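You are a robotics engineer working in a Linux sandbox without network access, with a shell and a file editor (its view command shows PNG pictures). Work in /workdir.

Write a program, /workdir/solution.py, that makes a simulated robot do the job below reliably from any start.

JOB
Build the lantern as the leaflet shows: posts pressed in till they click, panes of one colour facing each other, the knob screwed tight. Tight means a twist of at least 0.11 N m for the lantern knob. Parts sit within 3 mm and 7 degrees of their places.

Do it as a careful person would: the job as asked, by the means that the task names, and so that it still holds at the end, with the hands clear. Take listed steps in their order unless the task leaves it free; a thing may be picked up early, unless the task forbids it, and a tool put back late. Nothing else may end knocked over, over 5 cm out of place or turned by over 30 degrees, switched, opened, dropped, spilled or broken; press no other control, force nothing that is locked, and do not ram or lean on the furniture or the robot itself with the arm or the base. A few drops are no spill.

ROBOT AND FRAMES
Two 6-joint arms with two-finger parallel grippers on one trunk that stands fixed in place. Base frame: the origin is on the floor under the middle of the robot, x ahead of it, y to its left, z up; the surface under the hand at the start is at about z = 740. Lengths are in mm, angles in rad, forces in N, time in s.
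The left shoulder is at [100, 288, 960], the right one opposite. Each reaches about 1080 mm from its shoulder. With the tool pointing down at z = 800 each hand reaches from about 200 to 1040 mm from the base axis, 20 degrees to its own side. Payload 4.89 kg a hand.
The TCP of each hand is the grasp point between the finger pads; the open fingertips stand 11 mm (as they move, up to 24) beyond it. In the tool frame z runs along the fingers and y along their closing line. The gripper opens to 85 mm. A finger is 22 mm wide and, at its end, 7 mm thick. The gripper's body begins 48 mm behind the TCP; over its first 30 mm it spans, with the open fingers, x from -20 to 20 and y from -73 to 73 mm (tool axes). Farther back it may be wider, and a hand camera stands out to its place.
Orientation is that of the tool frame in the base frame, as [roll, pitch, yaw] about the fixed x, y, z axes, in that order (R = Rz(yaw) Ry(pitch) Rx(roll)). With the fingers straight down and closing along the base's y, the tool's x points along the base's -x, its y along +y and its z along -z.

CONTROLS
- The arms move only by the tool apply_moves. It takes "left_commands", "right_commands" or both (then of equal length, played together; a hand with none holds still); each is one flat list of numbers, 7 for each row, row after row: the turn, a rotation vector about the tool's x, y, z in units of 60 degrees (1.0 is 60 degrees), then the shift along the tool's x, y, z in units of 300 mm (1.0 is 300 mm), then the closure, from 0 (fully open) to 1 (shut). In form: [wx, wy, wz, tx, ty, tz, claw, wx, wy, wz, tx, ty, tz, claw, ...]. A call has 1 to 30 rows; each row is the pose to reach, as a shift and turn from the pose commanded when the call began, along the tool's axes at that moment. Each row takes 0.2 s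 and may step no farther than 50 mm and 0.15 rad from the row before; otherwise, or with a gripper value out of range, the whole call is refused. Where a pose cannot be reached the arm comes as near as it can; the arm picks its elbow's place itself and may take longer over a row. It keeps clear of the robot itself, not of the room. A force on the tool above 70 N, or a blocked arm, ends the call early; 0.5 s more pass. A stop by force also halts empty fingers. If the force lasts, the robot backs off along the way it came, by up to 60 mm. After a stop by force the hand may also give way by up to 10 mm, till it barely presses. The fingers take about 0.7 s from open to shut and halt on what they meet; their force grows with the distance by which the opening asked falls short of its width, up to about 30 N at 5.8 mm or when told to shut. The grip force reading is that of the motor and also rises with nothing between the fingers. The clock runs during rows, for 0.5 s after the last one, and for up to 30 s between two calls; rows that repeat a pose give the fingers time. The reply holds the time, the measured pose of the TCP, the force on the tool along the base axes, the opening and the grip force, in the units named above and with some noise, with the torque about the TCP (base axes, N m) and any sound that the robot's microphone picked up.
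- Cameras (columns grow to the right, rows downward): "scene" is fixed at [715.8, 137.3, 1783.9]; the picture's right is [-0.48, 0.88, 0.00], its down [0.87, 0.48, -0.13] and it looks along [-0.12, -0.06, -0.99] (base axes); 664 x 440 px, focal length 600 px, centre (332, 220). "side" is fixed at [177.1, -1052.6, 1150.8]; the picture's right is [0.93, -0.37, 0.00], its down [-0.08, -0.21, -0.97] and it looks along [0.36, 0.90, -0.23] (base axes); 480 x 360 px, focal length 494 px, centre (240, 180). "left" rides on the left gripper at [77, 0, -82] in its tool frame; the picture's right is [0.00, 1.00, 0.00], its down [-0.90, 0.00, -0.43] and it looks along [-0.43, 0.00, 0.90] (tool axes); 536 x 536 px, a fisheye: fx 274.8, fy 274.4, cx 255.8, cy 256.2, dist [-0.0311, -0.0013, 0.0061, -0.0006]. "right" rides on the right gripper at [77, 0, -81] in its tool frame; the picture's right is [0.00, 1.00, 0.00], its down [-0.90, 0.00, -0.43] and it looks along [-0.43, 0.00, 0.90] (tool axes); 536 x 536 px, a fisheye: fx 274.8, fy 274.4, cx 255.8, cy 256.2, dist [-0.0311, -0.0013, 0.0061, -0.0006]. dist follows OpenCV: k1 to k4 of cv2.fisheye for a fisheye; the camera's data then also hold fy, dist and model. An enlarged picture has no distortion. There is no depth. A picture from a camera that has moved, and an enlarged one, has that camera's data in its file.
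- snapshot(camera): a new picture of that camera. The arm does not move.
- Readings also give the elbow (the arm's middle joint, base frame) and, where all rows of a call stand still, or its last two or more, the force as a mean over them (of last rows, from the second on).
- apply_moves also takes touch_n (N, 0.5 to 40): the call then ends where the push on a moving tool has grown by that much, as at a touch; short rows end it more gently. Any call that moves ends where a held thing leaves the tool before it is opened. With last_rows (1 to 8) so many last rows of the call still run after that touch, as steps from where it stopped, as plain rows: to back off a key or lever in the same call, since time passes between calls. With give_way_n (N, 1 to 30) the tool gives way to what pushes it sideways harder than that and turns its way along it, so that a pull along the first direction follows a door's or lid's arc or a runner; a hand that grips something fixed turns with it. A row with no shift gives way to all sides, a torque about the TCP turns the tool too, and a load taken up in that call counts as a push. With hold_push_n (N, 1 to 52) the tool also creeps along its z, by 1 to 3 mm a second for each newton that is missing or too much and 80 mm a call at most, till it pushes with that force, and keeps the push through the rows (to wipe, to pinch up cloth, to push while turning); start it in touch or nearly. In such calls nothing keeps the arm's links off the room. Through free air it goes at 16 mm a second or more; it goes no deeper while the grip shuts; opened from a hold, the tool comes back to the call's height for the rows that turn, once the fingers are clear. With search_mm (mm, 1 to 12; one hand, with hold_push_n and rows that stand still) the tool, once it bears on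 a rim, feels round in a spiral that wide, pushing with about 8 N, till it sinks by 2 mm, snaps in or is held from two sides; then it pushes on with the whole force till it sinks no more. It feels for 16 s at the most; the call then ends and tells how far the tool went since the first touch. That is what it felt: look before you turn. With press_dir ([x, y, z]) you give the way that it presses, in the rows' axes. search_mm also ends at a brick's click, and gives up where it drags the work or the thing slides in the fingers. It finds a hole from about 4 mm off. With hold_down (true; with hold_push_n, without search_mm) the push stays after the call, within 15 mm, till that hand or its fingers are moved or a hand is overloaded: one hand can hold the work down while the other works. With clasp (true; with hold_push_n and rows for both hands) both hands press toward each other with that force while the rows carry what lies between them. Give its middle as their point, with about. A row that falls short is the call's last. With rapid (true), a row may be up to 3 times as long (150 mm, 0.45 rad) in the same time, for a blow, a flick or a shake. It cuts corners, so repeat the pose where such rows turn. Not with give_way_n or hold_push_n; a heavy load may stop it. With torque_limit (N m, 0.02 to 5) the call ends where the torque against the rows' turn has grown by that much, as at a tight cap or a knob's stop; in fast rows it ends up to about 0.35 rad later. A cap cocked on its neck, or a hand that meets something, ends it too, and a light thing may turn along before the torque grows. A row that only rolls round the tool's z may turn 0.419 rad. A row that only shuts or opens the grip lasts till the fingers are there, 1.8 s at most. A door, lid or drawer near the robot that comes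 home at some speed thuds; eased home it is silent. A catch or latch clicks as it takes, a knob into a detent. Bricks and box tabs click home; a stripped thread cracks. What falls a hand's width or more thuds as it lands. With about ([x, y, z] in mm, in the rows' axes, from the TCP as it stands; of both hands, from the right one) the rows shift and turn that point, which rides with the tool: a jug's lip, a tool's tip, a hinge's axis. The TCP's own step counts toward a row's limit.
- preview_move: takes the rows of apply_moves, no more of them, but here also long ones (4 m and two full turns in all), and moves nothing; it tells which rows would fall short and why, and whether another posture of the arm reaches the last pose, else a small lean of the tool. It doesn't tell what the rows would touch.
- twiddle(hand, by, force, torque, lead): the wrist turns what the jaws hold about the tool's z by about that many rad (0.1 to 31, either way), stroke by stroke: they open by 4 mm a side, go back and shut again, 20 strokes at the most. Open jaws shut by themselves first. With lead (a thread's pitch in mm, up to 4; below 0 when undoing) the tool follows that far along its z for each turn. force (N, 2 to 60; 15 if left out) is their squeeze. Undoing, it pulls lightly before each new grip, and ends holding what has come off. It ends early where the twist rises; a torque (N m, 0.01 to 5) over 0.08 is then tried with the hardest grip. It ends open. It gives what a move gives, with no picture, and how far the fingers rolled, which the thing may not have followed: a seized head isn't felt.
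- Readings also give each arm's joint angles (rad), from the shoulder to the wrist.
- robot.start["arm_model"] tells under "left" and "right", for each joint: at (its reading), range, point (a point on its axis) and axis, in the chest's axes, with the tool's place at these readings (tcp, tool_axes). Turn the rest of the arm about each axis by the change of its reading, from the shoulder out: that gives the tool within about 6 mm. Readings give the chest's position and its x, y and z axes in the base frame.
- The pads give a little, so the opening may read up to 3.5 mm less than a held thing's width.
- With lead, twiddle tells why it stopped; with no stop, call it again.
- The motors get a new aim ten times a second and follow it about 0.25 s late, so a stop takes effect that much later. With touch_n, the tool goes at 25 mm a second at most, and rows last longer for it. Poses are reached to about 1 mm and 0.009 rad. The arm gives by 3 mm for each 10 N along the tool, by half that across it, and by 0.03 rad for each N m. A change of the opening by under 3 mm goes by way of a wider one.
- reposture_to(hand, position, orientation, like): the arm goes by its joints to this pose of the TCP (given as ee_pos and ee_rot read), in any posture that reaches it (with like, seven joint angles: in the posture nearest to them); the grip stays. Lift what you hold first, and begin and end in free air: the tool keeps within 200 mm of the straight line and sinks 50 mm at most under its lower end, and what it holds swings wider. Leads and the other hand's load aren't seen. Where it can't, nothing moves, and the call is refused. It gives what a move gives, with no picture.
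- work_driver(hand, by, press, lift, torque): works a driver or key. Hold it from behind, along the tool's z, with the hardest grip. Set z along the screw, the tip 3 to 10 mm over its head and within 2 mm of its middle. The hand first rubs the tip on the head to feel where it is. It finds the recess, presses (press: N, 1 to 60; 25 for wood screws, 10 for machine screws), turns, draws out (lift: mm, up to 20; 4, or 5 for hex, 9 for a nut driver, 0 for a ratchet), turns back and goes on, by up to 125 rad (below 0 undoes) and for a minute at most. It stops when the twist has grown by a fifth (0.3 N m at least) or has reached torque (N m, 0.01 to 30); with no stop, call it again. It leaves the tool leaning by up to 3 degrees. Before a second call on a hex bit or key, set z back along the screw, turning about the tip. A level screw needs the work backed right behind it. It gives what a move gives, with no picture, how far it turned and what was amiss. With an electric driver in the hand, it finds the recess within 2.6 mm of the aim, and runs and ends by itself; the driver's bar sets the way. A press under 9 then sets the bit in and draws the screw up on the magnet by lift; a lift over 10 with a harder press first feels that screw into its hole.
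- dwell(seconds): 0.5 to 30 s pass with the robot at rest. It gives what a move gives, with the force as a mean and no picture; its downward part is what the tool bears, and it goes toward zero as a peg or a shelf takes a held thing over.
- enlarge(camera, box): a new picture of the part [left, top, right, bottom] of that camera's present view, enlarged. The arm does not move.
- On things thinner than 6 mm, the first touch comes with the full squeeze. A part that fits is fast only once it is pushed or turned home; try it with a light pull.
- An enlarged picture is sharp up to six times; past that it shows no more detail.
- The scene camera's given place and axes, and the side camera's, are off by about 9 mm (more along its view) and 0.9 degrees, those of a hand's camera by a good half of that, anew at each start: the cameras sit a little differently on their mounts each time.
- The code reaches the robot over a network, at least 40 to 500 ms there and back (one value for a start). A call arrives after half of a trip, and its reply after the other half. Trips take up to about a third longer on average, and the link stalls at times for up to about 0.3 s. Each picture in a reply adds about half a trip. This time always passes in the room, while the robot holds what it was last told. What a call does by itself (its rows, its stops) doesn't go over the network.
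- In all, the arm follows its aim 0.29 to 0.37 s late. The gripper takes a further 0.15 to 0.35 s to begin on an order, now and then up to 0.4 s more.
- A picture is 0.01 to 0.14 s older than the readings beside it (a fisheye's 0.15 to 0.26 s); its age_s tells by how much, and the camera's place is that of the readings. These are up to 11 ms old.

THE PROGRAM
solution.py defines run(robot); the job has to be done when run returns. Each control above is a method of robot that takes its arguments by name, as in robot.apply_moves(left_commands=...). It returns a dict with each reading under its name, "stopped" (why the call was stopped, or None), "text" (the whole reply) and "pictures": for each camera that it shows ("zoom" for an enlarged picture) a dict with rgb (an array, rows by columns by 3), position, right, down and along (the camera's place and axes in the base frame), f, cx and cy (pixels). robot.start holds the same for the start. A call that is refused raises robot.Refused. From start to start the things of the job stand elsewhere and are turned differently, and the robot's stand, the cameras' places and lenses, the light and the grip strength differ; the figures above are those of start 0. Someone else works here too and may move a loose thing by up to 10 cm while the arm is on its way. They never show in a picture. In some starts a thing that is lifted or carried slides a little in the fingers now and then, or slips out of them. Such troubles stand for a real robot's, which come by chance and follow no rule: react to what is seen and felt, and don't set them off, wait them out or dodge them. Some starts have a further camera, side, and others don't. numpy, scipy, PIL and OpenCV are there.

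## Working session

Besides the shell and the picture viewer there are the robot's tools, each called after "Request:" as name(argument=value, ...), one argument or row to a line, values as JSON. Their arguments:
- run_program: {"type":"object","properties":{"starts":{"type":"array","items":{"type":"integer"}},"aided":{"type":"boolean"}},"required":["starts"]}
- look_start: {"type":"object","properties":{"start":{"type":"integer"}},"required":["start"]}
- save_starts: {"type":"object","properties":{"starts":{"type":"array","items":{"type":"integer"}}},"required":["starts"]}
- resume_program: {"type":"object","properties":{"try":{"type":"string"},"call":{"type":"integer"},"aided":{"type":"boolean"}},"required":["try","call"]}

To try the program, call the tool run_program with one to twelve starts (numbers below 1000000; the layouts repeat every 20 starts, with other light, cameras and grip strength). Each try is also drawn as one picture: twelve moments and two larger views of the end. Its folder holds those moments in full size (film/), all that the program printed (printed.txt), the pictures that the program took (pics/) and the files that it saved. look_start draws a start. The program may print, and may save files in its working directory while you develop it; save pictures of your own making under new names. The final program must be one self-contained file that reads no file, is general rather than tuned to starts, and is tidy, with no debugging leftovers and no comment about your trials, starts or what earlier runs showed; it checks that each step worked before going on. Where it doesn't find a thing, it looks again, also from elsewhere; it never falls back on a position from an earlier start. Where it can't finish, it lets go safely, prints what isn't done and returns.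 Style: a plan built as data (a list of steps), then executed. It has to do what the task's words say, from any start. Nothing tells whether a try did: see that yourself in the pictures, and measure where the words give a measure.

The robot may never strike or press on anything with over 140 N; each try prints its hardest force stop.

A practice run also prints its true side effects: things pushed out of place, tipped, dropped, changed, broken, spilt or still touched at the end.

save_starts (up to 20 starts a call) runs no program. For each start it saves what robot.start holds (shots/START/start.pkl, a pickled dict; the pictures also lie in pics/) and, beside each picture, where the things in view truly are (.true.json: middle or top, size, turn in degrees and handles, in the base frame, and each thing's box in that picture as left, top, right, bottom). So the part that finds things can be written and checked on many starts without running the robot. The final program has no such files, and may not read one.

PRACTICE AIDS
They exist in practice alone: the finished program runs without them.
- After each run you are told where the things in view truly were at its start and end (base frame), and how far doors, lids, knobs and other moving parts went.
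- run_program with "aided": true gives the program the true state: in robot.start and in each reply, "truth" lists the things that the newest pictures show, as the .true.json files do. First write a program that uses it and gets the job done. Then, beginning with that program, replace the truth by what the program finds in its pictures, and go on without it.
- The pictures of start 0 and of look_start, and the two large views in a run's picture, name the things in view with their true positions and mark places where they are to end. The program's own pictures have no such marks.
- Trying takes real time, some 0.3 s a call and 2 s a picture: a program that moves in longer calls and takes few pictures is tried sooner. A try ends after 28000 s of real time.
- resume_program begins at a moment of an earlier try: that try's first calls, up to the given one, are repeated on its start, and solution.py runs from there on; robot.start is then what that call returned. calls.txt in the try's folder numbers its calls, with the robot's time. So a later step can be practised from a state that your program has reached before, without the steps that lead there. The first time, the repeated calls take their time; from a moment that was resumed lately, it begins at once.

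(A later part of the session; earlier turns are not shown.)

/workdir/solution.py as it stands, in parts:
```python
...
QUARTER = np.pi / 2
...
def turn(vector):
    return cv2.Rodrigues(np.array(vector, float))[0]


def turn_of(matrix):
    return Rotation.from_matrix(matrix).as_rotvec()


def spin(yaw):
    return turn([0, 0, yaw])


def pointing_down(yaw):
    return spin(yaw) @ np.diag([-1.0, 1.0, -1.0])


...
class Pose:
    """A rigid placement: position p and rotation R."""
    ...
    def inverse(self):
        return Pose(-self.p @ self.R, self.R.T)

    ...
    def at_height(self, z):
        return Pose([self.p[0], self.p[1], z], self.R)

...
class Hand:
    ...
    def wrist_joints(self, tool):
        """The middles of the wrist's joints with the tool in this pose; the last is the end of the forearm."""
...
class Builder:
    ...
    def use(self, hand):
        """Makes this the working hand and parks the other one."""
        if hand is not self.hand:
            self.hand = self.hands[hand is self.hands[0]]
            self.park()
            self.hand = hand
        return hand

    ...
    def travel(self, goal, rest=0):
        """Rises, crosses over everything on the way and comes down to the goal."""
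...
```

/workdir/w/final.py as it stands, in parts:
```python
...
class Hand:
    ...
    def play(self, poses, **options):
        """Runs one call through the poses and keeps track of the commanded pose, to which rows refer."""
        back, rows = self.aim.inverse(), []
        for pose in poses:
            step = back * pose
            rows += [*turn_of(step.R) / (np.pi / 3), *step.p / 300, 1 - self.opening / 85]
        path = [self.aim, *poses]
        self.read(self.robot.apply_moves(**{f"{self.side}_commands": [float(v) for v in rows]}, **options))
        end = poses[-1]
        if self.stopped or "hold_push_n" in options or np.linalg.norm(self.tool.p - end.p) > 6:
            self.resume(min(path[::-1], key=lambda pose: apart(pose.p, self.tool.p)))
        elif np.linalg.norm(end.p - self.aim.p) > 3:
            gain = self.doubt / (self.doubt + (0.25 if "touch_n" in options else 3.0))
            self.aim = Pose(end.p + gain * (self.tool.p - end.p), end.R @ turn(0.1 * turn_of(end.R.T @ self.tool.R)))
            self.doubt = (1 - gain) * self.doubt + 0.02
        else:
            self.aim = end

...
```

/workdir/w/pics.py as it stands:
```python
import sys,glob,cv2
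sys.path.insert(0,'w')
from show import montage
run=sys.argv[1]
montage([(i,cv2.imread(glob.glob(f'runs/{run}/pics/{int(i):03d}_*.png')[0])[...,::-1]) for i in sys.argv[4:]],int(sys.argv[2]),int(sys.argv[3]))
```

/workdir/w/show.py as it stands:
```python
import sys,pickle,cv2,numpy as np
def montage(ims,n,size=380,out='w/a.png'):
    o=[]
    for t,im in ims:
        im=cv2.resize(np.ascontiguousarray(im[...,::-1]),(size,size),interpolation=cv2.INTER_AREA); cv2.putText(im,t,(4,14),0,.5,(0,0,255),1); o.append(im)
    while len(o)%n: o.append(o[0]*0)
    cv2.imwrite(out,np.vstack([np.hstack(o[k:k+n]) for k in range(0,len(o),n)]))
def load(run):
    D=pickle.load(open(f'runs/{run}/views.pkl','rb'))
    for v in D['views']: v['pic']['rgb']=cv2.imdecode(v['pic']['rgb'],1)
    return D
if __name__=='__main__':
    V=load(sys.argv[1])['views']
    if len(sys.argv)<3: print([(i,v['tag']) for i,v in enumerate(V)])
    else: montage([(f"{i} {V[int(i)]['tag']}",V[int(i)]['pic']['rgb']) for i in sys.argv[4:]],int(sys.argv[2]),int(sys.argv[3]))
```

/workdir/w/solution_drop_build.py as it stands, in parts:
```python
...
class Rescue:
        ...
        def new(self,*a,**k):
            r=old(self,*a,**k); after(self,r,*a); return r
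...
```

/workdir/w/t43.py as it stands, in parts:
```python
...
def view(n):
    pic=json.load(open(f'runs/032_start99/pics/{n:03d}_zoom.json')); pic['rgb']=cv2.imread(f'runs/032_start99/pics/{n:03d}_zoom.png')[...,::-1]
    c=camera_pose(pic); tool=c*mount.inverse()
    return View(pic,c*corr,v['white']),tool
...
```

```bash
cd /workdir && python3 w/pics.py 035_start112 5 260 478 483 484 490 492 494 501 502 507 634 637 640 648 649 651 653 666 668 686 689; cp w/a.png w/b.png; cat > w/cams.py <<'E'
import sys,json,glob,numpy as np
run=sys.argv[1]
for i in sys.argv[2:]:
    f=glob.glob(f'runs/{run}/pics/{int(i):03d}_*.json')[0]; d=json.load(open(f)); print(i,f.split('_')[-1],np.round(d['position']),np.round(d['along'],2))
E
python3 w/cams.py 035_start112 478 483 484 490 492 494 501 502 507 634 637 640 648 649 651 653 666 668 686 689; python3 - <<'E'
from PIL import Image
a=[Image.open(f'/workdir/runs/035_start112/film/{n}') for n in ('10_1033s.png','11_1186s.png')]
w,h=a[0].size; m=Image.new('RGB',(2*w,h)); m.paste(a[0],(0,0)); m.paste(a[1],(w,0)); m.save('/workdir/w/a.png'); print(w,h)
E
```

```text
478 zoom.json [362. -80. 921.] [ 0.04 -0.33 -0.94]
483 zoom.json [361. -80. 880.] [ 0.03 -0.33 -0.94]
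484 zoom.json [361. -80. 880.] [ 0.03 -0.33 -0.94]
490 zoom.json [ 267.  -99. 1021.] [ 0.43 -0.   -0.9 ]
492 zoom.json [ 348.  -32. 1022.] [ 0.43  0.   -0.9 ]
494 zoom.json [ 347. -173. 1021.] [ 0.43  0.   -0.9 ]
501 zoom.json [318.  16. 784.] [ 0.35 -0.88 -0.33]
502 zoom.json [318.  16. 784.] [ 0.35 -0.88 -0.33]
507 zoom.json [320.  15. 820.] [ 0.34 -0.88 -0.33]
634 zoom.json [ 220. -194. 1018.] [ 0.43 -0.   -0.9 ]
637 zoom.json [ 302. -123. 1021.] [ 0.43 -0.   -0.9 ]
640 zoom.json [ 303. -266. 1021.] [ 0.43 -0.   -0.9 ]
648 zoom.json [ 248. -190.  964.] [ 0.4   0.15 -0.9 ]
649 right.json [ 248. -190.  964.] [ 0.4   0.15 -0.9 ]
651 zoom.json [ 241. -221.  964.] [ 0.4   0.15 -0.9 ]
653 right.json [ 241. -221.  964.] [ 0.4   0.15 -0.9 ]
666 zoom.json [ 246. -220.  964.] [ 0.4   0.14 -0.9 ]
668 right.json [ 246. -220.  964.] [ 0.4   0.14 -0.9 ]
686 right.json [ 322. -171. 1152.] [ 0.43 -0.   -0.9 ]
689 right.json [ 512. -147. 1148.] [ 0.43 -0.   -0.9 ]
640 400
```

View /workdir/w/b.png

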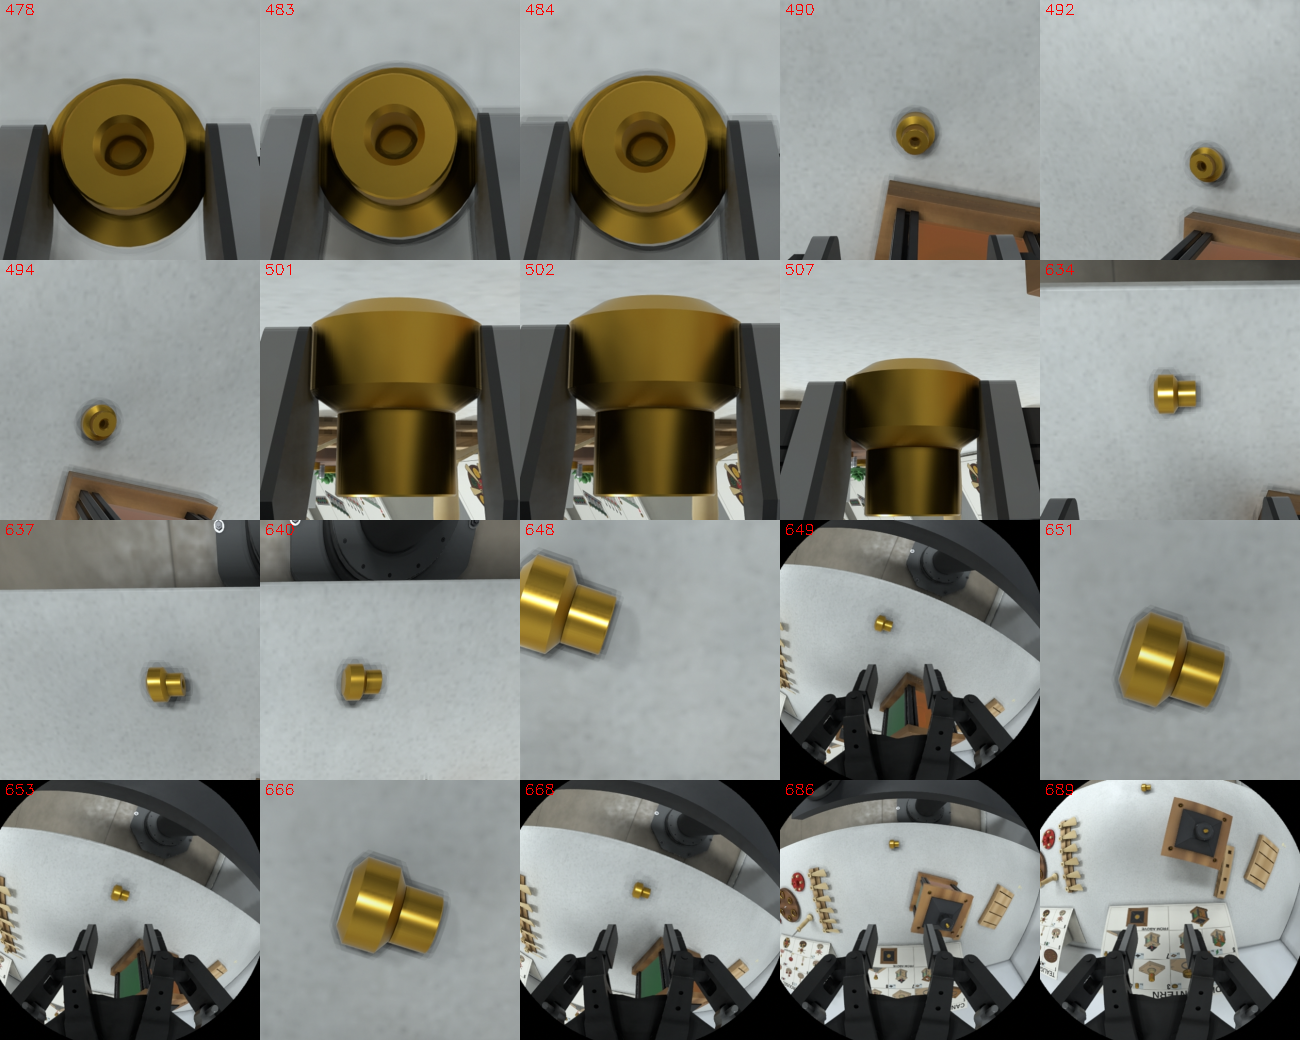

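View /workdir/w/a.png

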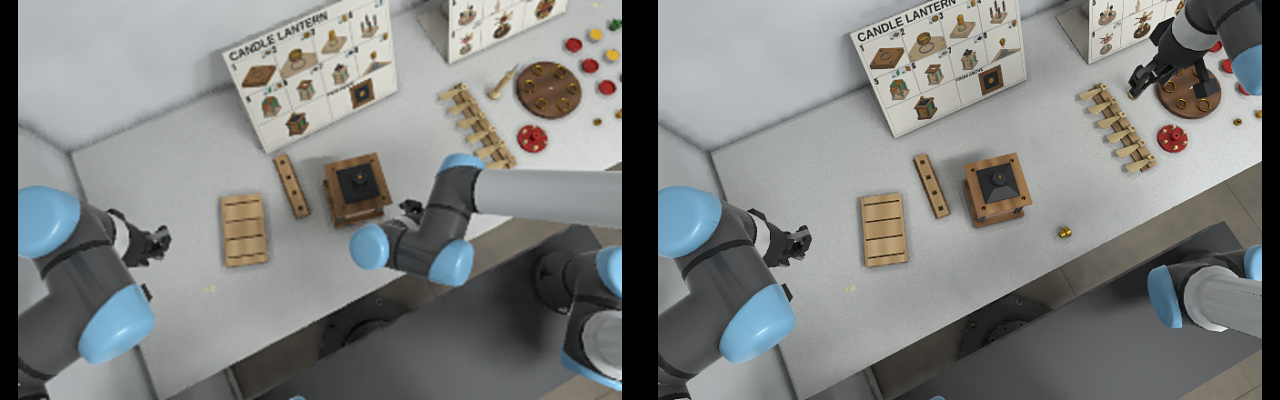

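```bash
cd /workdir && for s in 109 111 117; do echo $s: $(ls runs/035_start$s/pics | grep png | head -62 | tail -40| tr '\n' ' '); done; echo; ls runs/035_start118/pics | grep png | tr '\n' ' ' | sed 's/_zoom.png//g'; echo; ls runs/035_start119/pics | grep png | tr '\n' ' '| sed 's/_zoom.png//g'; grep -l preview w/*.py
```

```text
109: 042_left.png 043_left.png 045_left.png 046_left.png 050_right.png 051_right.png 054_right.png 057_zoom.png 058_zoom.png 062_zoom.png 067_zoom.png 071_zoom.png 072_zoom.png 079_zoom.png 080_zoom.png 081_zoom.png 085_zoom.png 086_zoom.png 091_zoom.png 096_zoom.png 097_zoom.png 098_right.png 100_zoom.png 105_zoom.png 109_zoom.png 110_zoom.png 111_zoom.png 118_zoom.png 119_zoom.png 123_zoom.png 124_zoom.png 129_zoom.png 132_zoom.png 134_zoom.png 135_zoom.png 142_zoom.png 143_zoom.png 145_zoom.png 146_zoom.png 151_zoom.png
111: 043_left.png 047_right.png 048_right.png 051_right.png 056_zoom.png 058_zoom.png 063_zoom.png 065_zoom.png 069_zoom.png 070_zoom.png 077_zoom.png 078_zoom.png 079_zoom.png 083_zoom.png 084_zoom.png 089_zoom.png 090_zoom.png 095_zoom.png 096_zoom.png 097_right.png 099_zoom.png 104_zoom.png 105_zoom.png 110_zoom.png 111_zoom.png 119_zoom.png 120_zoom.png 123_zoom.png 128_zoom.png 132_zoom.png 133_zoom.png 140_zoom.png 141_zoom.png 142_zoom.png 144_zoom.png 145_zoom.png 150_zoom.png 151_zoom.png 154_zoom.png 155_zoom.png
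117: 037_zoom.png 038_zoom.png 041_zoom.png 042_zoom.png 045_left.png 046_left.png 048_left.png 052_right.png 053_right.png 056_right.png 057_right.png 060_zoom.png 061_zoom.png 063_zoom.png 064_zoom.png 070_zoom.png 071_zoom.png 075_zoom.png 076_zoom.png 077_zoom.png 084_zoom.png 085_zoom.png 086_zoom.png 089_zoom.png 090_zoom.png 095_zoom.png 096_zoom.png 101_zoom.png 102_zoom.png 103_right.png 105_zoom.png 106_zoom.png 111_zoom.png 112_zoom.png 116_zoom.png 117_zoom.png 118_zoom.png 125_zoom.png 126_zoom.png 128_zoom.png

000_left.png 000_right.png 000_scene.png 000_side.png 003_right.png 004_right.png 007 009 010 013 014 016 017 020 021 025 028 029 031 032 035 036 038 039 042_left.png 043_left.png 046_left.png 047_left.png 051_right.png 054_right.png 057 058 061 062 067 071 072 073 080 081 082 085 086 091 092 095 097 098 105 106 107 109 114 115 119 120 127 128 131 132 136 137 141 142 149 150 151 153 154 159 160 163 164 171 172 173 176 180 184 185 191 192 193 197 198 200 201 206 207 210 219 220 221 223 224 227 231 232 235 237 250 251 264 265 278 279 292 293 306 307 364 365 367 368 371 372 374 375 377 378 380 381 383_left.png 384_left.png 386_left.png 387_left.png 390_right.png 392_right.png 393_right.png 397 398 400 401 403 404 406 407 409 410 412 413 415 416 418 419 421_left.png 423_left.png 424_left.png 427_right.png 430_right.png 431_right.png 434 435 437 438 440 441 443 444 446 447 449 450 452 453 455 456 459_left.png 460_left.png 462_left.png 465_right.png 467_right.png 468_right.png 471 472 474 475 477 478 480 481 483 484 486 487 490 491 493 494 498 499 501 502 504 505 507 508 510 512 513 515 516 518 519 532 534 535 537 539 540 544 545 550 551 557 558 559 561 562 564 565 569 570 573 580 581 582 584 585 587 588 592 593 596 602 603 604 608 609 613 614 620 621 625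 628 629 631 637 638 641 645 646 649 650 651 657 658 659 661 662 664 665 669 670 673 674 675 717 718 719 
000_left.png 000_right.png 000_scene.png 000_side.png 003_right.png 006 008 009 012 013 015 018 019 023 025 026 029 030 032 035 036 038_left.png 040_left.png 042_left.png 046_right.png 049_right.png 052 053 055 056 061 062 066 067 076 077 082 083 087 088 089 096 097 099 100 106 107 111 112 113 120 121 123 124 129 130 134 135 136 143 144 145 148 153 156 157 158 165 166 168 169 174 175 178 179 186 187 189 194 197 198 199 206 207 209 211 212 217 218 222 229 230 231 233 236 240 241 246 247 253 254 255 258 259 261 262 266 267 270 280 281 284 285 287 288 292 293 296 303 304 307 311 315 316 318 319 324 325 329 330 336 337 339 340 345 346 350 351 357 358 360 361 366 367 371 372 378 380 381 386 387 391 392 398 399 401 406 407 411 412 418 419 421 422 428 429 430 432 436 440 441 442 448 449 451 452 454 455 459 460 463 464 465 508 509 510 
```

View /workdir/runs/035_start118/film.png

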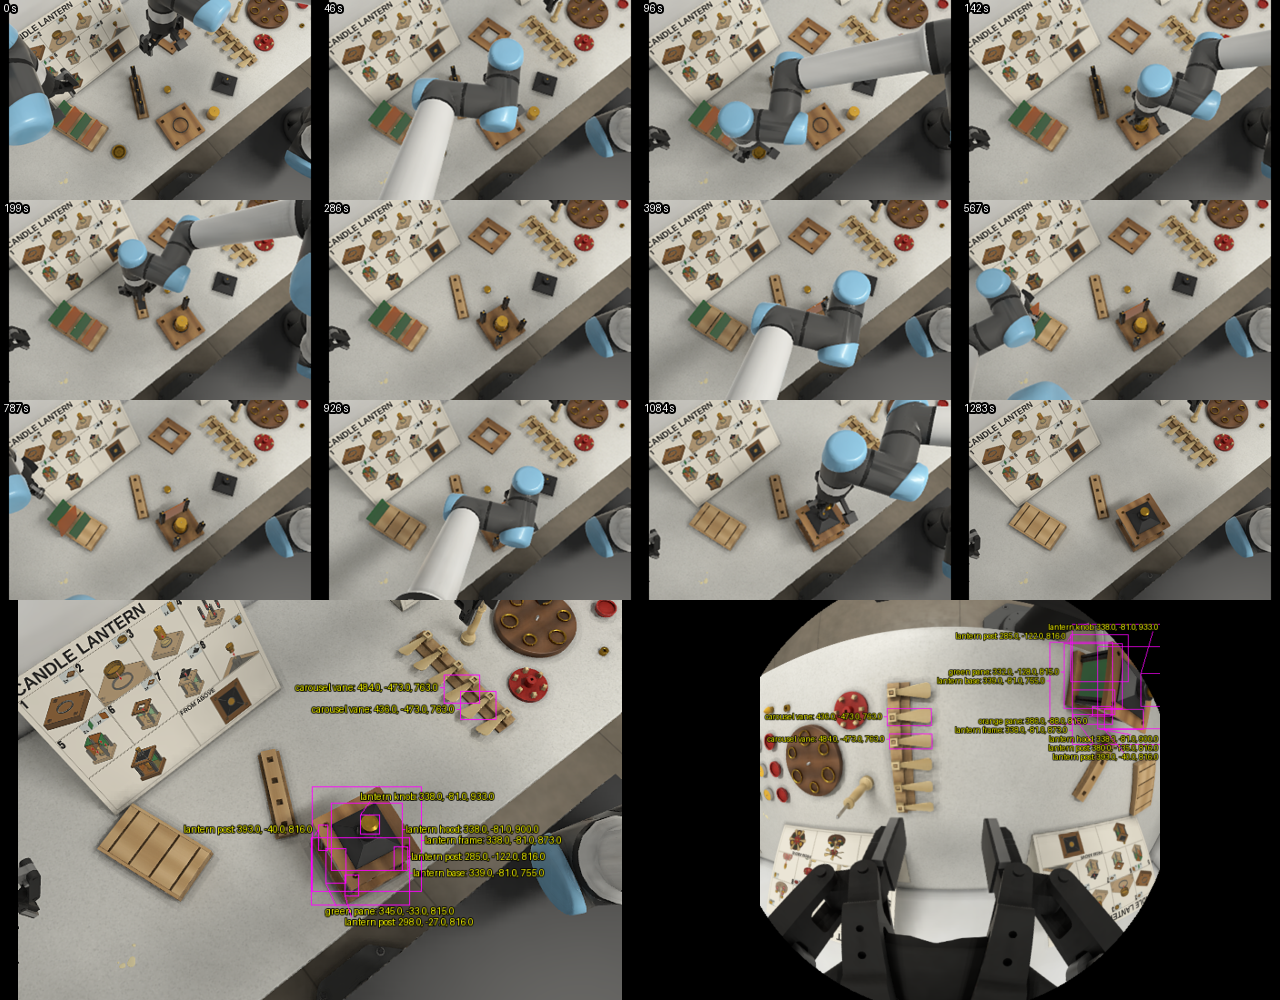

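```bash
cd /workdir && python3 w/pics.py 035_start118 6 230 210 220 223 224 227 231 235 237 250 264 278 292 306 364 367 371 374 397 400 498 504 507 510 518; cp w/a.png w/b.png; python3 w/cams.py 035_start118 223 224 227 231 235 237 250 264 278 292 306 364; python3 w/pics.py 035_start109 5 200 091 096 098 100 105; cp w/a.png w/c1.png; python3 w/pics.py 035_start111 5 200 089 096 097 099 104; cp w/a.png w/c2.png;  python3 w/pics.py 035_start117 5 200 095 102 103 105 111; python3 -c "
import cv2,numpy as np
cv2.imwrite('w/a.png',np.vstack([cv2.imread('w/'+n) for n in ('c1.png','c2.png','a.png')]))"; sed -n 215,340p runs/035_start118/calls.txt | tr '\n' ';' | sed 's/apply_moves/m/g'
```

```text
223 zoom.json [ 585.  298. 1041.] [ 0.16 -0.4  -0.9 ]
224 zoom.json [ 585.  298. 1041.] [ 0.16 -0.4  -0.9 ]
227 zoom.json [ 530.  277. 1040.] [ 0.16 -0.4  -0.9 ]
231 zoom.json [560. 286. 894.] [ 0.16 -0.4  -0.9 ]
235 zoom.json [ 301.   -8. 1064.] [-0.03 -0.43 -0.9 ]
237 zoom.json [ 301.   -8. 1064.] [-0.03 -0.43 -0.9 ]
250 zoom.json [ 300.   -6. 1065.] [-0.03 -0.43 -0.9 ]
264 zoom.json [ 300.   -6. 1066.] [-0.03 -0.43 -0.9 ]
278 zoom.json [ 300.   -5. 1065.] [-0.04 -0.43 -0.9 ]
292 zoom.json [ 300.   -4. 1066.] [-0.04 -0.43 -0.9 ]
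306 zoom.json [ 300.   -3. 1066.] [-0.04 -0.43 -0.9 ]
364 zoom.json [ 589.  298. 1040.] [ 0.16 -0.4  -0.9 ]
215 382.8 s enlarge;216 383.1 s enlarge;217 384.2 s m;218 386.8 s m;219 389.1 s m;220 390.4 s m;221 396.4 s m;222 397.6 s m;223 398.9 s m;224 404.9 s m;225 406.1 s m;226 407.7 s m;227 410.6 s m;228 410.8 s enlarge;229 411.0 s enlarge;230 412.1 s m;231 414.7 s m;232 416.9 s m;233 418.2 s m;234 424.2 s m;235 425.4 s m;236 426.7 s m;237 432.7 s m;238 433.9 s m;239 435.5 s m;240 438.4 s m;241 438.6 s enlarge;242 438.9 s enlarge;243 439.9 s m;244 442.5 s m;245 444.4 s m;246 445.8 s m;247 451.8 s m;248 453.0 s m;249 454.3 s m;250 460.4 s m;251 461.6 s m;252 463.2 s m;253 466.1 s m;254 466.3 s enlarge;255 466.6 s enlarge;256 467.7 s m;257 470.3 s m;258 472.2 s m;259 473.6 s m;260 479.6 s m;261 480.8 s m;262 482.2 s m;263 488.2 s m;264 489.4 s m;265 491.2 s m;266 494.2 s m;267 494.4 s enlarge;268 494.6 s enlarge;269 495.9 s m;270 498.5 s m;271 500.6 s m;272 501.9 s m;273 507.9 s m;274 509.1 s m;275 510.5 s m;276 516.4 s m;277 517.6 s m;278 519.4 s m;279 525.8 s m;280 526.8 s m;281 529.3 s m;282 530.8 s m;283 532.1 s m;284 538.1 s m;285 539.3 s m;286 540.7 s m;287 546.7 s m;288 547.9 s m;289 549.3 s m;290 553.4 s m;291 554.4 s m;292 557.0 s m;293 558.5 s m;294 559.9 s m;295 565.8 s m;296 567.0 s m;297 568.5 s m;298 574.5 s m;299 575.7 s m;300 577.1 s m;301 581.2 s m;302 582.2 s m;303 584.7 s m;304 586.0 s m;305 592.0 s m;306 593.2 s m;307 594.5 s m;308 600.5 s m;309 601.6 s m;310 602.8 s m;311 607.0 s m;312 608.0 s m;313 610.5 s m;314 611.9 s m;315 613.2 s m;316 619.2 s m;317 620.6 s m;318 622.0 s m;319 625.6 s m;320 627.8 s m;321 628.0 s enlarge;322 628.2 s enlarge;323 630.6 s m;324 630.8 s enlarge;325 631.0 s enlarge;326 633.5 s m;327 633.7 s enlarge;328 633.9 s enlarge;329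 636.3 s m;330 636.5 s enlarge;331 636.7 s enlarge;332 639.8 s m;333 639.9 s enlarge;334 640.2 s enlarge;335 642.6 s m;336 642.8 s enlarge;337 643.0 s enlarge;338 647.2 s m;339 647.4 s snapshot;340 647.6 s snapshot;
```

View /workdir/w/b.png

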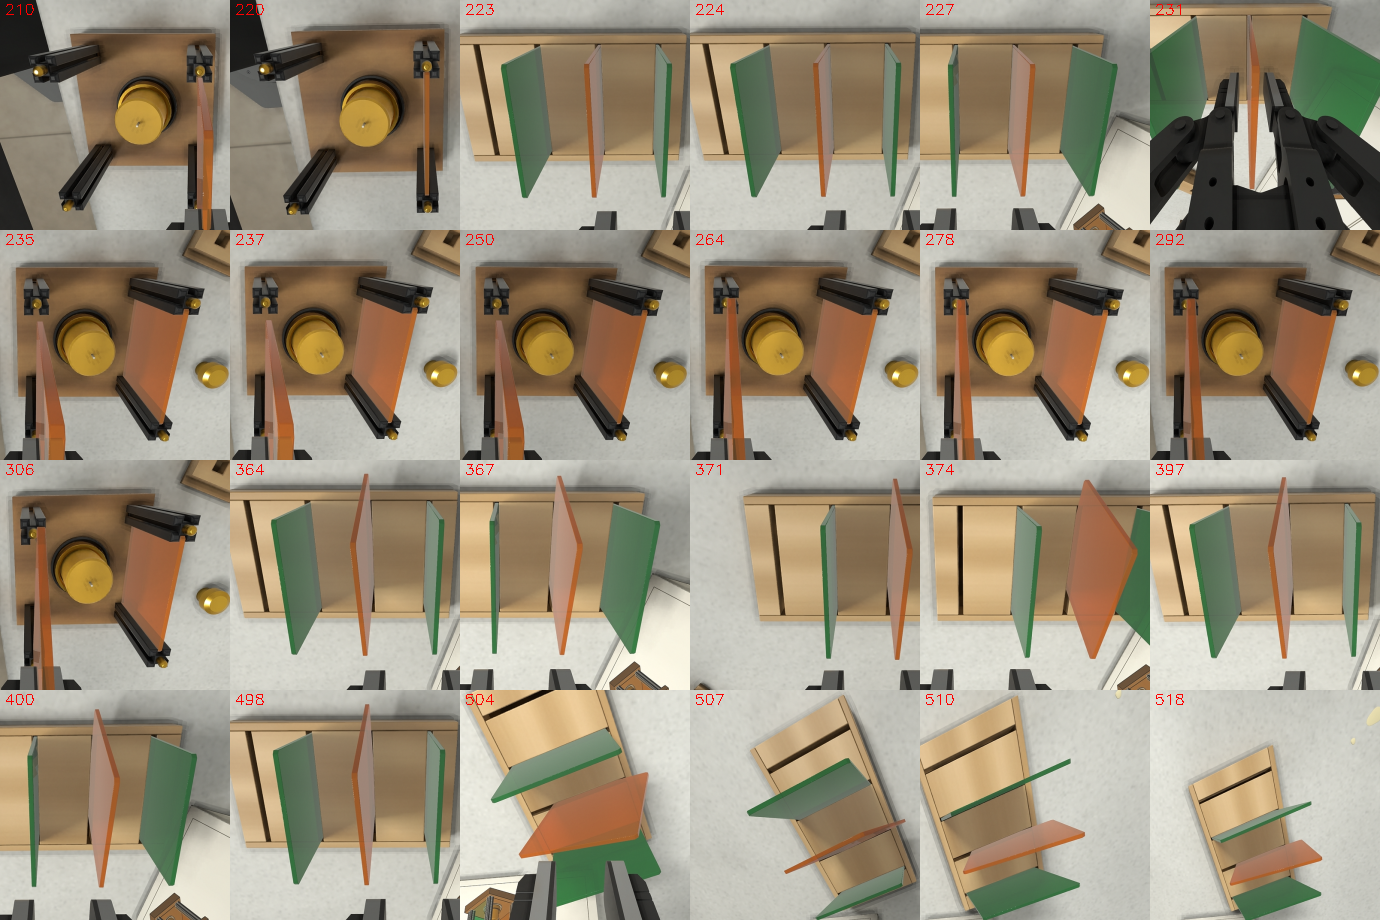

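View /workdir/w/a.png

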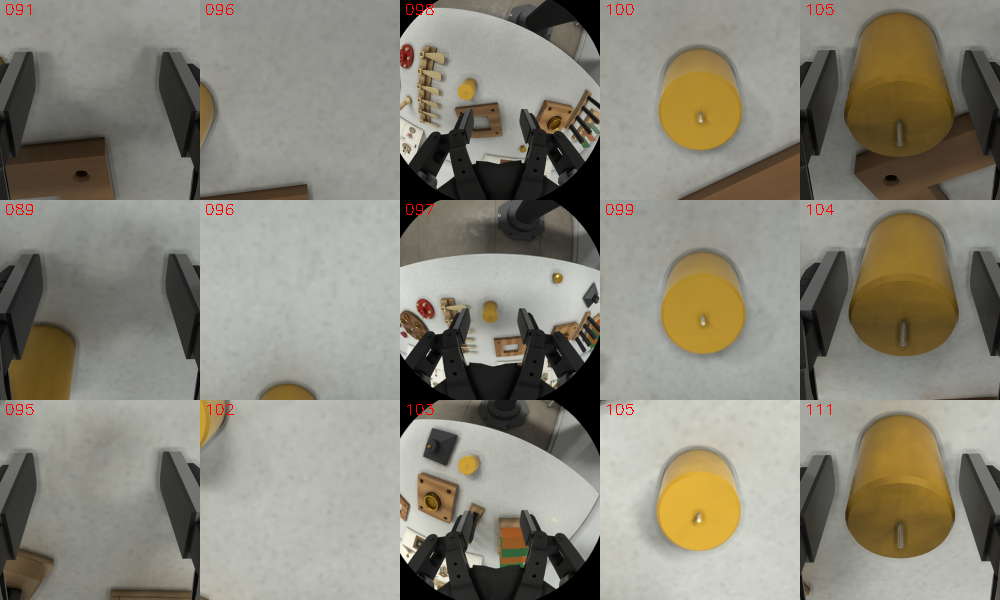

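```bash
cd /workdir && cat w/m_drop.py; echo ------; cat w/m_drop2.py; echo -----; cat w/m_short.py; echo ----; cat w/bench.py; cat w/rs.sh; cat w/lg.sh
cat src/[a-g]_*.py > solution.py; cat >> solution.py <<'E'

def run(robot):
    B=Builder(robot); h=B.use(B.hands[1])
    B.travel(Pose([400,-200,1070],pointing_down(0)))
    for lean,yaw,p in ((0.8,QUARTER,[330,-140,796]),(0.8,-QUARTER,[330,-140,796]),(0.8,QUARTER,[320,-205,816]),(0.8,-QUARTER,[320,-205,816]),(-0.8,QUARTER,[320,-205,816]),(-0.8,-QUARTER,[320,-205,816]),(0,0,[500,0,900])):
        g=Pose(p,spin(yaw)@turn([0,lean,0])@pointing_down(0)); rows=[]
        for q in (g.at_height(1000),g):
            s=h.aim.inverse()*q; rows+=[*turn_of(s.R)/(np.pi/3),*s.p/300,0]
        r=robot.preview_move(right_commands=[float(v) for v in rows])
        print(lean,round(yaw,2),p,g.R[:,2].round(2),h.wrist_joints(g).round().tolist(),{k:v for k,v in r.items() if not k.startswith(('left','right','chest'))})
E
```

```text
import json
def drop_test(B, part, rng):
    B.take(part)
    hand = B.hand
    src = hand.source
    start = hand.aim
    level = TABLE + (103 if part in (DISH, CANDLE, POST) else 135) + part.grip + HOVER
    way = (B.base.p - start.p) * [1, 1, 0]; way /= np.linalg.norm(way)
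    poses = [start.shifted(UP * 25 * k / 3) for k in (1, 2, 3)]
    n = int((level - poses[-1].p[2]) / 25) + 1
    z0 = poses[-1].p[2]
    poses += [start.at_height(z0 + (level - z0) * k / n) for k in range(1, n + 1)]
    poses += [poses[-1].shifted(way * 28 * k) for k in range(1, 5)]
    k = int(rng.integers(4, len(poses) - 3))
    back, rows = hand.aim.inverse(), []
    poses = poses[:k + 5]
    for i, pose in enumerate(poses):
        step = back * pose
        rows += [*turn_of(step.R) / (np.pi / 3), *step.p / 300, 1 if i < k else 1 - (part.width + 8) / 85]
    hand.read(B.robot.apply_moves(**{f"{hand.side}_commands": [float(v) for v in rows]}))
    hand.aim = poses[-1] if not hand.stopped else hand.tool
    hand.load = None
    B.sightings[part].pop(0)
    hand.opening = 85
    T = []
    for spot in LOOKOUTS[0]:
        B.lookout(*spot)
    T = [t for t in B.robot.snapshot(camera='scene')['truth']] + [t for t in B.robot.snapshot(camera=hand.side)['truth']]
    T = [t for t in T if t['name'].endswith(part.name) and not (part.rack and t['tilt'] < 3 and abs(t['foot_top_z'][0] - TABLE - part.foot) < 1 and apart(t['centre'], src.p) > 10)
         and not any(np.linalg.norm(np.subtract(t['centre'], c)) < 6 for c in DROPPED)]
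    t = min(T, key=lambda t: apart(t['centre'], src.p)) if T else None
    print('DROP', part.name, k, len(poses), src.p.round(), t and (np.round(np.subtract(t['centre'], src.p)[:2]), t['centre'][2] - 740, 'tilt', t['tilt'], 'yaw', t['yaw'], t['foot_top_z']))
    if t:
        DROPPED.append(t['centre'])
        c = np.array(t['centre'], float)
        for dx, dy in ((0, 0), (60, 70), (60, -70)):
            B.travel(hand.within_reach(Pose([c[0] + dx, c[1] + dy, TABLE + 200], pointing_down(0))), REST)
            hand.look(c + box(75, 75, 20))
DROPPED = []

def make_plan(builder):
    left, right = builder.hands
    rng = np.random.default_rng(int(abs(builder.hands[0].start[0] * 1000 + builder.hands[0].white[0] * 77)))
    return [("find the base", builder.find_base, ()), ("cal", builder.calibrate, (right,)), ("cal", builder.calibrate, (left,)),
            ("find the parts", builder.survey, ())] + [
        ("drop " + p.name, drop_test, (builder, p, rng)) for p in (KNOB, DISH, CANDLE, HOOD, POST, POST, ORANGE, GREEN, ORANGE, GREEN)]

def carry_out(builder, title, action, arguments):
    try:
        action(*arguments)
    except (Trouble, builder.robot.Refused) as trouble:
        print(f"{title}: {trouble}")
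        try: builder.back_off()
        except Exception as e: print(e)
    return True
------
_take = Builder.take
_DROPS = {'left': 0}
def take(B, part):
    _take(B, part)
    if not _DROPS['left']: return
    _DROPS['left'] -= 1
    hand, rng = B.hand, _DROPS['rng']
    start = hand.aim
    level = TABLE + 135 + part.grip + HOVER
    way = (B.base.p - start.p) * [1, 1, 0]; way /= np.linalg.norm(way)
    poses = [start.shifted(UP * 25 * k / 3) for k in (1, 2, 3)]
    n = int((level - poses[-1].p[2]) / 25) + 1
    z0 = poses[-1].p[2]
    off = np.r_[rng.normal(0, 5 if part is POST else 2, 2), 0]
    poses += [start.at_height(z0 + (level - z0) * k / n).shifted(off) for k in range(1, n + 1)]
    poses += [poses[-1].shifted(way * 28 * k) for k in range(1, 5)]
    k = int(rng.integers(4, len(poses) - 3)) if part.rack else len(poses) - 5
    back, rows = hand.aim.inverse(), []
    poses = poses[:k + 5]
    for i, pose in enumerate(poses):
        step = back * pose
        rows += [*turn_of(step.R) / (np.pi / 3), *step.p / 300, 1 if i < k else 1 - (part.width + 8) / 85]
    hand.read(B.robot.apply_moves(**{f"{hand.side}_commands": [float(v) for v in rows]}))
    hand.aim = poses[-1] if not hand.stopped else hand.tool
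    hand.grip(0)
    hand.follow([(hand.aim, 1.0)])
Builder.take = take
def _with_drop(action):
    def act(*a):
        if _DROPS.get('step') is not a[-1]:
            _DROPS['step'] = a[-1]; _DROPS['left'] = 1
        action(*a)
    return act
_make_plan = make_plan
def make_plan(B):
    _DROPS['rng'] = np.random.default_rng(int(abs(B.hands[0].start[0] * 1000 + B.hands[0].white[0] * 77)))
    plan = _make_plan(B)
    def knob(part, _):
        B.take(part); B.set_down(B.hand.source)
    return plan[:4] + [('knob', _with_drop(knob), (KNOB, Pose()))] + [(t, _with_drop(a), g) for t, a, g in plan[7:15]]
def run(robot):
    builder = Builder(robot)
    for step in make_plan(builder):
        if not carry_out(builder, *step): print('FAILED', step[0]); break
    carry_out(builder, "take the hands away", builder.withdraw, ())
-----

_mp=make_plan
def make_plan(builder):
    return _mp(builder)[:11]
----
import sys,pickle,glob,time
sys.path.insert(0,'w')
exec(open('w/final.py').read())
from show import load,montage
def mkview(v):
    view=View(v['pic'],Pose(*v['camera']),v['white']); tool=Pose(*v['tool'])
    return view.without([tool(s) for s in gripper_solids(v['width'])[0]])
def truth(V):
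    T=[]
    for v in V:
        T+=[t for t in v['truth'] if not any(u['name']==t['name'] and apart(u['centre'],t['centre'])<5 for u in T)]
    return T
def draw(view,edges,pose,img=None,col=(255,0,255)):
    img=view.lens['rgb'].copy() if img is None else img
    pts,spots,_,st=match(view,edges,view.camera.inverse()*pose,1.0)
    for u in view.project(pose(pts)): cv2.circle(img,tuple((u*16).astype(int)),12,col,-1,cv2.LINE_AA,4)
    return img
#!/bin/bash
# usage: rs.sh RUN_startN : short log of rescues
grep -E "^slide|^press|^screw|^stand|carry|!!|search|dragged|leant|lowered False|rescue over|rack q" runs/$1/log.txt | sed 's/  */ /g' | sed 's/\(| q[^|]*\)|.*/\1/' | awk '/not in sight/{n++} n<1 || /FAILED/' | grep -v "slipped out" | cut -c1-${2:-190}
#!/bin/bash
# usage: lg.sh RUN FROM-PATTERN NLINES
sed -n "/^$2/,\$p" runs/$1/log.txt | grep -v -E "^     [a-z]|^  (lantern|confirm|took)" | sed 's/  */ /g' | cut -c1-${4:-230} | head -$3
```

Request:
run_program(
  starts=[112],
  aided=true,
)

```text
start 112: the program ran to its end; ended at 5 s after 9 calls; force stops 0; side effects: none; picture: runs/036_start112/film.png
truly, at the start (base frame, mm): lantern base middle [478.0, -74.0, 755.0], turned 80.0 degrees; candle dish middle [316.0, 42.0, 748.0], turned 24.0 degrees; beeswax candle middle [597.0, -116.0, 769.0], turned 81.0 degrees; orange pane middle [468.0, 238.0, 794.0], turned -109.0 degrees; orange pane middle [555.0, 208.0, 794.0], turned -109.0 degrees; green pane middle [511.0, 223.0, 794.0], turned -109.0 degrees; green pane middle [598.0, 194.0, 794.0], turned -109.0 degrees; lantern frame middle [526.0, -272.0, 746.0], turned 36.0 degrees; lantern hood middle [358.0, -353.0, 769.0], turned 168.0 degrees; lantern post middle [518.0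, 59.0, 806.0], turned -94.0 degrees; lantern post middle [564.0, 55.0, 806.0], turned -94.0 degrees; lantern post middle [610.0, 52.0, 806.0], turned -94.0 degrees; lantern post middle [656.0, 48.0, 806.0], turned -94.0 degrees; lantern knob middle [340.0, -58.0, 754.0], turned -156.0 degrees; lantern leaflet middle [800.0, -128.0, 873.0], turned -88.0 degrees; pane holder middle [533.0, 216.0, 752.0], turned -19.0 degrees
truly, at the end (base frame, mm): lantern base middle [478.0, -74.0, 755.0], turned 80.0 degrees; candle dish middle [316.0, 42.0, 748.0], turned 24.0 degrees; beeswax candle middle [597.0, -116.0, 769.0], turned 81.0 degrees; orange pane middle [468.0, 238.0, 794.0], turned -109.0 degrees; orange pane middle [555.0, 208.0, 794.0], turned -109.0 degrees; green pane middle [511.0, 223.0, 794.0], turned -109.0 degrees; green pane middle [598.0, 194.0, 794.0], turned -109.0 degrees; lantern frame middle [526.0, -272.0, 746.0], turned 36.0 degrees; lantern hood middle [358.0, -353.0, 769.0], turned 168.0 degrees; lantern post middle [518.0, 59.0, 806.0], turned -94.0 degrees; lantern post middle [564.0, 55.0, 806.0], turned -94.0 degrees; lantern post middle [610.0, 52.0, 806.0], turned -94.0 degrees; lantern post middle [656.0, 48.0, 806.0], turned -94.0 degrees; lantern knob middle [340.0, -58.0, 754.0], turned -156.0 degrees; pane holder middle [533.0, 216.0, 752.0], turned -19.0 degrees; carousel vane middle [388.0, -473.0, 763.0], turned 90.0 degrees
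'pictures': {}}
0 0 [500, 0, 900] [ 0.  0. -1.] [[500.0, 0.0, 1142.0], [414.0, -51.0, 1142.0], [480.0, -160.0, 1142.0]] {'stopped': None, 'text': 'every row is in reach', 'every row is in reach': '', 'truth': [{'name': 'lantern base', 'centre': [478.0, -74.0, 755.0], 'size': [130.0, 130.0, 31.0], 'yaw': 80.0, 'tilt': 0, 'foot_top_z': [740.0, 771.0]}, {'name': 'candle dish', 'centre': [316.0, 42.0, 748.0], 'size': [50.0, 50.0, 16.0], 'yaw': 24.0, 'tilt': 0, 'foot_top_z': [740.0, 756.0]}, {'name': 'beeswax candle', 'centre': [597.0, -116.0, 769.0], 'size': [40.0, 40.0, 59.0], 'yaw': 81.0, 'tilt': 0, 'foot_top_z': [740.0, 799.0]}, {'name': 'orange pane', 'centre': [468.0, 238.0, 794.0], 'size': [87.0, 3.0, 98.0], 'yaw': -109.0, 'tilt': 0, 'foot_top_z': [745.0, 843.0]}, {'name': 'orange pane', 'centre': [555.0, 208.0, 794.0], 'size': [87.0, 3.0, 98.0], 'yaw': -109.0, 'tilt': 0, 'foot_top_z': [745.0, 843.0]}, {'name': 'green pane', 'centre': [511.0, 223.0, 794.0], 'size': [87.0, 3.0, 98.0], 'yaw': -109.0, 'tilt': 0, 'foot_top_z': [745.0, 843.0]}, {'name': 'green pane', 'centre': [598.0, 194.0, 794.0], 'size': [87.0, 3.0, 98.0], 'yaw': -109.0, 'tilt': 0, 'foot_top_z': [745.0, 843.0]}, {'name': 'lantern frame', 'centre': [526.0, -272.0, 746.0], 'size': [130.0, 130.0, 13.0], 'yaw': 36.0, 'tilt': 0, 'foot_top_z': [740.0, 753.0]}, {'name': 'lantern hood', 'centre': [358.0, -353.0, 769.0], 'size': [84.0, 84.0, 58.0], 'yaw': 168.0, 'tilt': 0, 'foot_top_z': [740.0, 798.0]}, {'name': 'lantern post', 'centre': [518.0, 59.0, 806.0], 'size': [16.0, 16.0, 119.0], 'yaw': -94.0, 'tilt': 0, 'foot_top_z': [747.0, 866.0]}, {'name': 'lantern post', 'centre': [564.0, 55.0, 806.0], 'size': [16.0, 16.0, 119.0], 'yaw': -94.0, 'tilt': 0, 'foot_top_z': [747.0, 866.0]}, {'name': 'lantern post', 'centre':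 [610.0, 52.0, 806.0], 'size': [16.0, 16.0, 119.0], 'yaw': -94.0, 'tilt': 0, 'foot_top_z': [747.0, 866.0]}, {'name': 'lantern post', 'centre': [656.0, 48.0, 806.0], 'size': [16.0, 16.0, 119.0], 'yaw': -94.0, 'tilt': 0, 'foot_top_z': [747.0, 866.0]}, {'name': 'lantern knob', 'centre': [340.0, -58.0, 754.0], 'size': [27.0, 27.0, 28.0], 'yaw': -156.0, 'tilt': 0, 'foot_top_z': [740.0, 768.0]}, {'name': 'pane holder', 'centre': [533.0, 216.0, 752.0], 'size': [180.0, 104.0, 25.0], 'yaw': -19.0, 'tilt': 0, 'foot_top_z': [740.0, 765.0]}, {'name': 'carousel vane', 'centre': [388.0, -473.0, 763.0], 'size': [80.0, 30.0, 17.0], 'yaw': 90.0, 'tilt': 3, 'foot_top_z': [752.0, 774.0]}], 'pictures': {}}
```

```bash
cd /workdir && sed "s/'truth': .*//" runs/036_start112/printed.txt | cut -c1-900; grep -E "pitch|lean" w/t1[78].py w/t4*.py | head -5
```

```text
0.8 1.57 [330, -140, 796] [-0.   -0.72 -0.7 ] [[330.0, 34.0, 965.0], [272.0, -23.0, 1023.0], [361.0, -114.0, 1023.0]] {'stopped': None, 'text': 'every row is in reach', 'every row is in reach': '', 
0.8 -1.57 [330, -140, 796] [-0.    0.72 -0.7 ] [[330.0, -314.0, 965.0], [231.0, -303.0, 975.0], [218.0, -430.0, 975.0]] {'stopped': None, 'text': 'every row is in reach', 'every row is in reach': '', 
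0.8 1.57 [320, -205, 816] [-0.   -0.72 -0.7 ] [[320.0, -31.0, 985.0], [256.0, -85.0, 1039.0], [336.0, -183.0, 1039.0]] {'stopped': None, 'text': 'every row is in reach', 'every row is in reach': '', 
0.8 -1.57 [320, -205, 816] [-0.    0.72 -0.7 ] [[320.0, -379.0, 985.0], [233.0, -344.0, 1020.0], [186.0, -462.0, 1020.0]] {'stopped': None, 'text': "right hand would fall short: row 2 (row 2: the arm would meet the robot's body; short by 8.0 mm and 0.0 rad; no clear posture reaches the last pose from here; it does with the tool turned by [0.0, 0.175, 0.192] rad about the base axes)", 
-0.8 1.57 [320, -205, 816] [ 0.    0.72 -0.7 ] [[320.0, -379.0, 985.0], [233.0, -344.0, 1020.0], [186.0, -462.0, 1020.0]] {'stopped': None, 'text': "right hand would fall short: row 2 (row 2: the arm would meet the robot's body; short by 8.0 mm and 0.0 rad; no clear posture reaches the last pose from here; it does with the tool turned by [0.0, -0.175, -0.192] rad about the base axes)", 
-0.8 -1.57 [320, -205, 816] [ 0.   -0.72 -0.7 ] [[320.0, -31.0, 985.0], [256.0, -85.0, 1039.0], [336.0, -183.0, 1039.0]] {'stopped': None, 'text': 'every row is in reach', 'every row is in reach': '', 
0 0 [500, 0, 900] [ 0.  0. -1.] [[500.0, 0.0, 1142.0], [414.0, -51.0, 1142.0], [480.0, -160.0, 1142.0]] {'stopped': None, 'text': 'every row is in reach', 'every row is in reach': '', 
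w/t49.py:            pitch=lambda s:np.degrees(turn_of((tool.inverse()*s).R@pointing_down(0))[1])
w/t49.py:            out[k]=(tool.R.T@(true-s.p),q,np.degrees(s.tilt),sw,pitch(l[1]),np.degrees(l[1].tilt),l[0]+.1-max(x[0] for x in found[1:]))
w/t49.py:        print(k,len(E),E.mean(0).round(2),E.std(0).round(2),np.abs(E).max(0).round(1),'loose won',sum(a[3]==.05 for a in A),'loose pitch %.2f %.2f'%(L.mean(),L.std()),'gain',np.percentile([a[6] for a in A],[50,90,99]).round(2))
```

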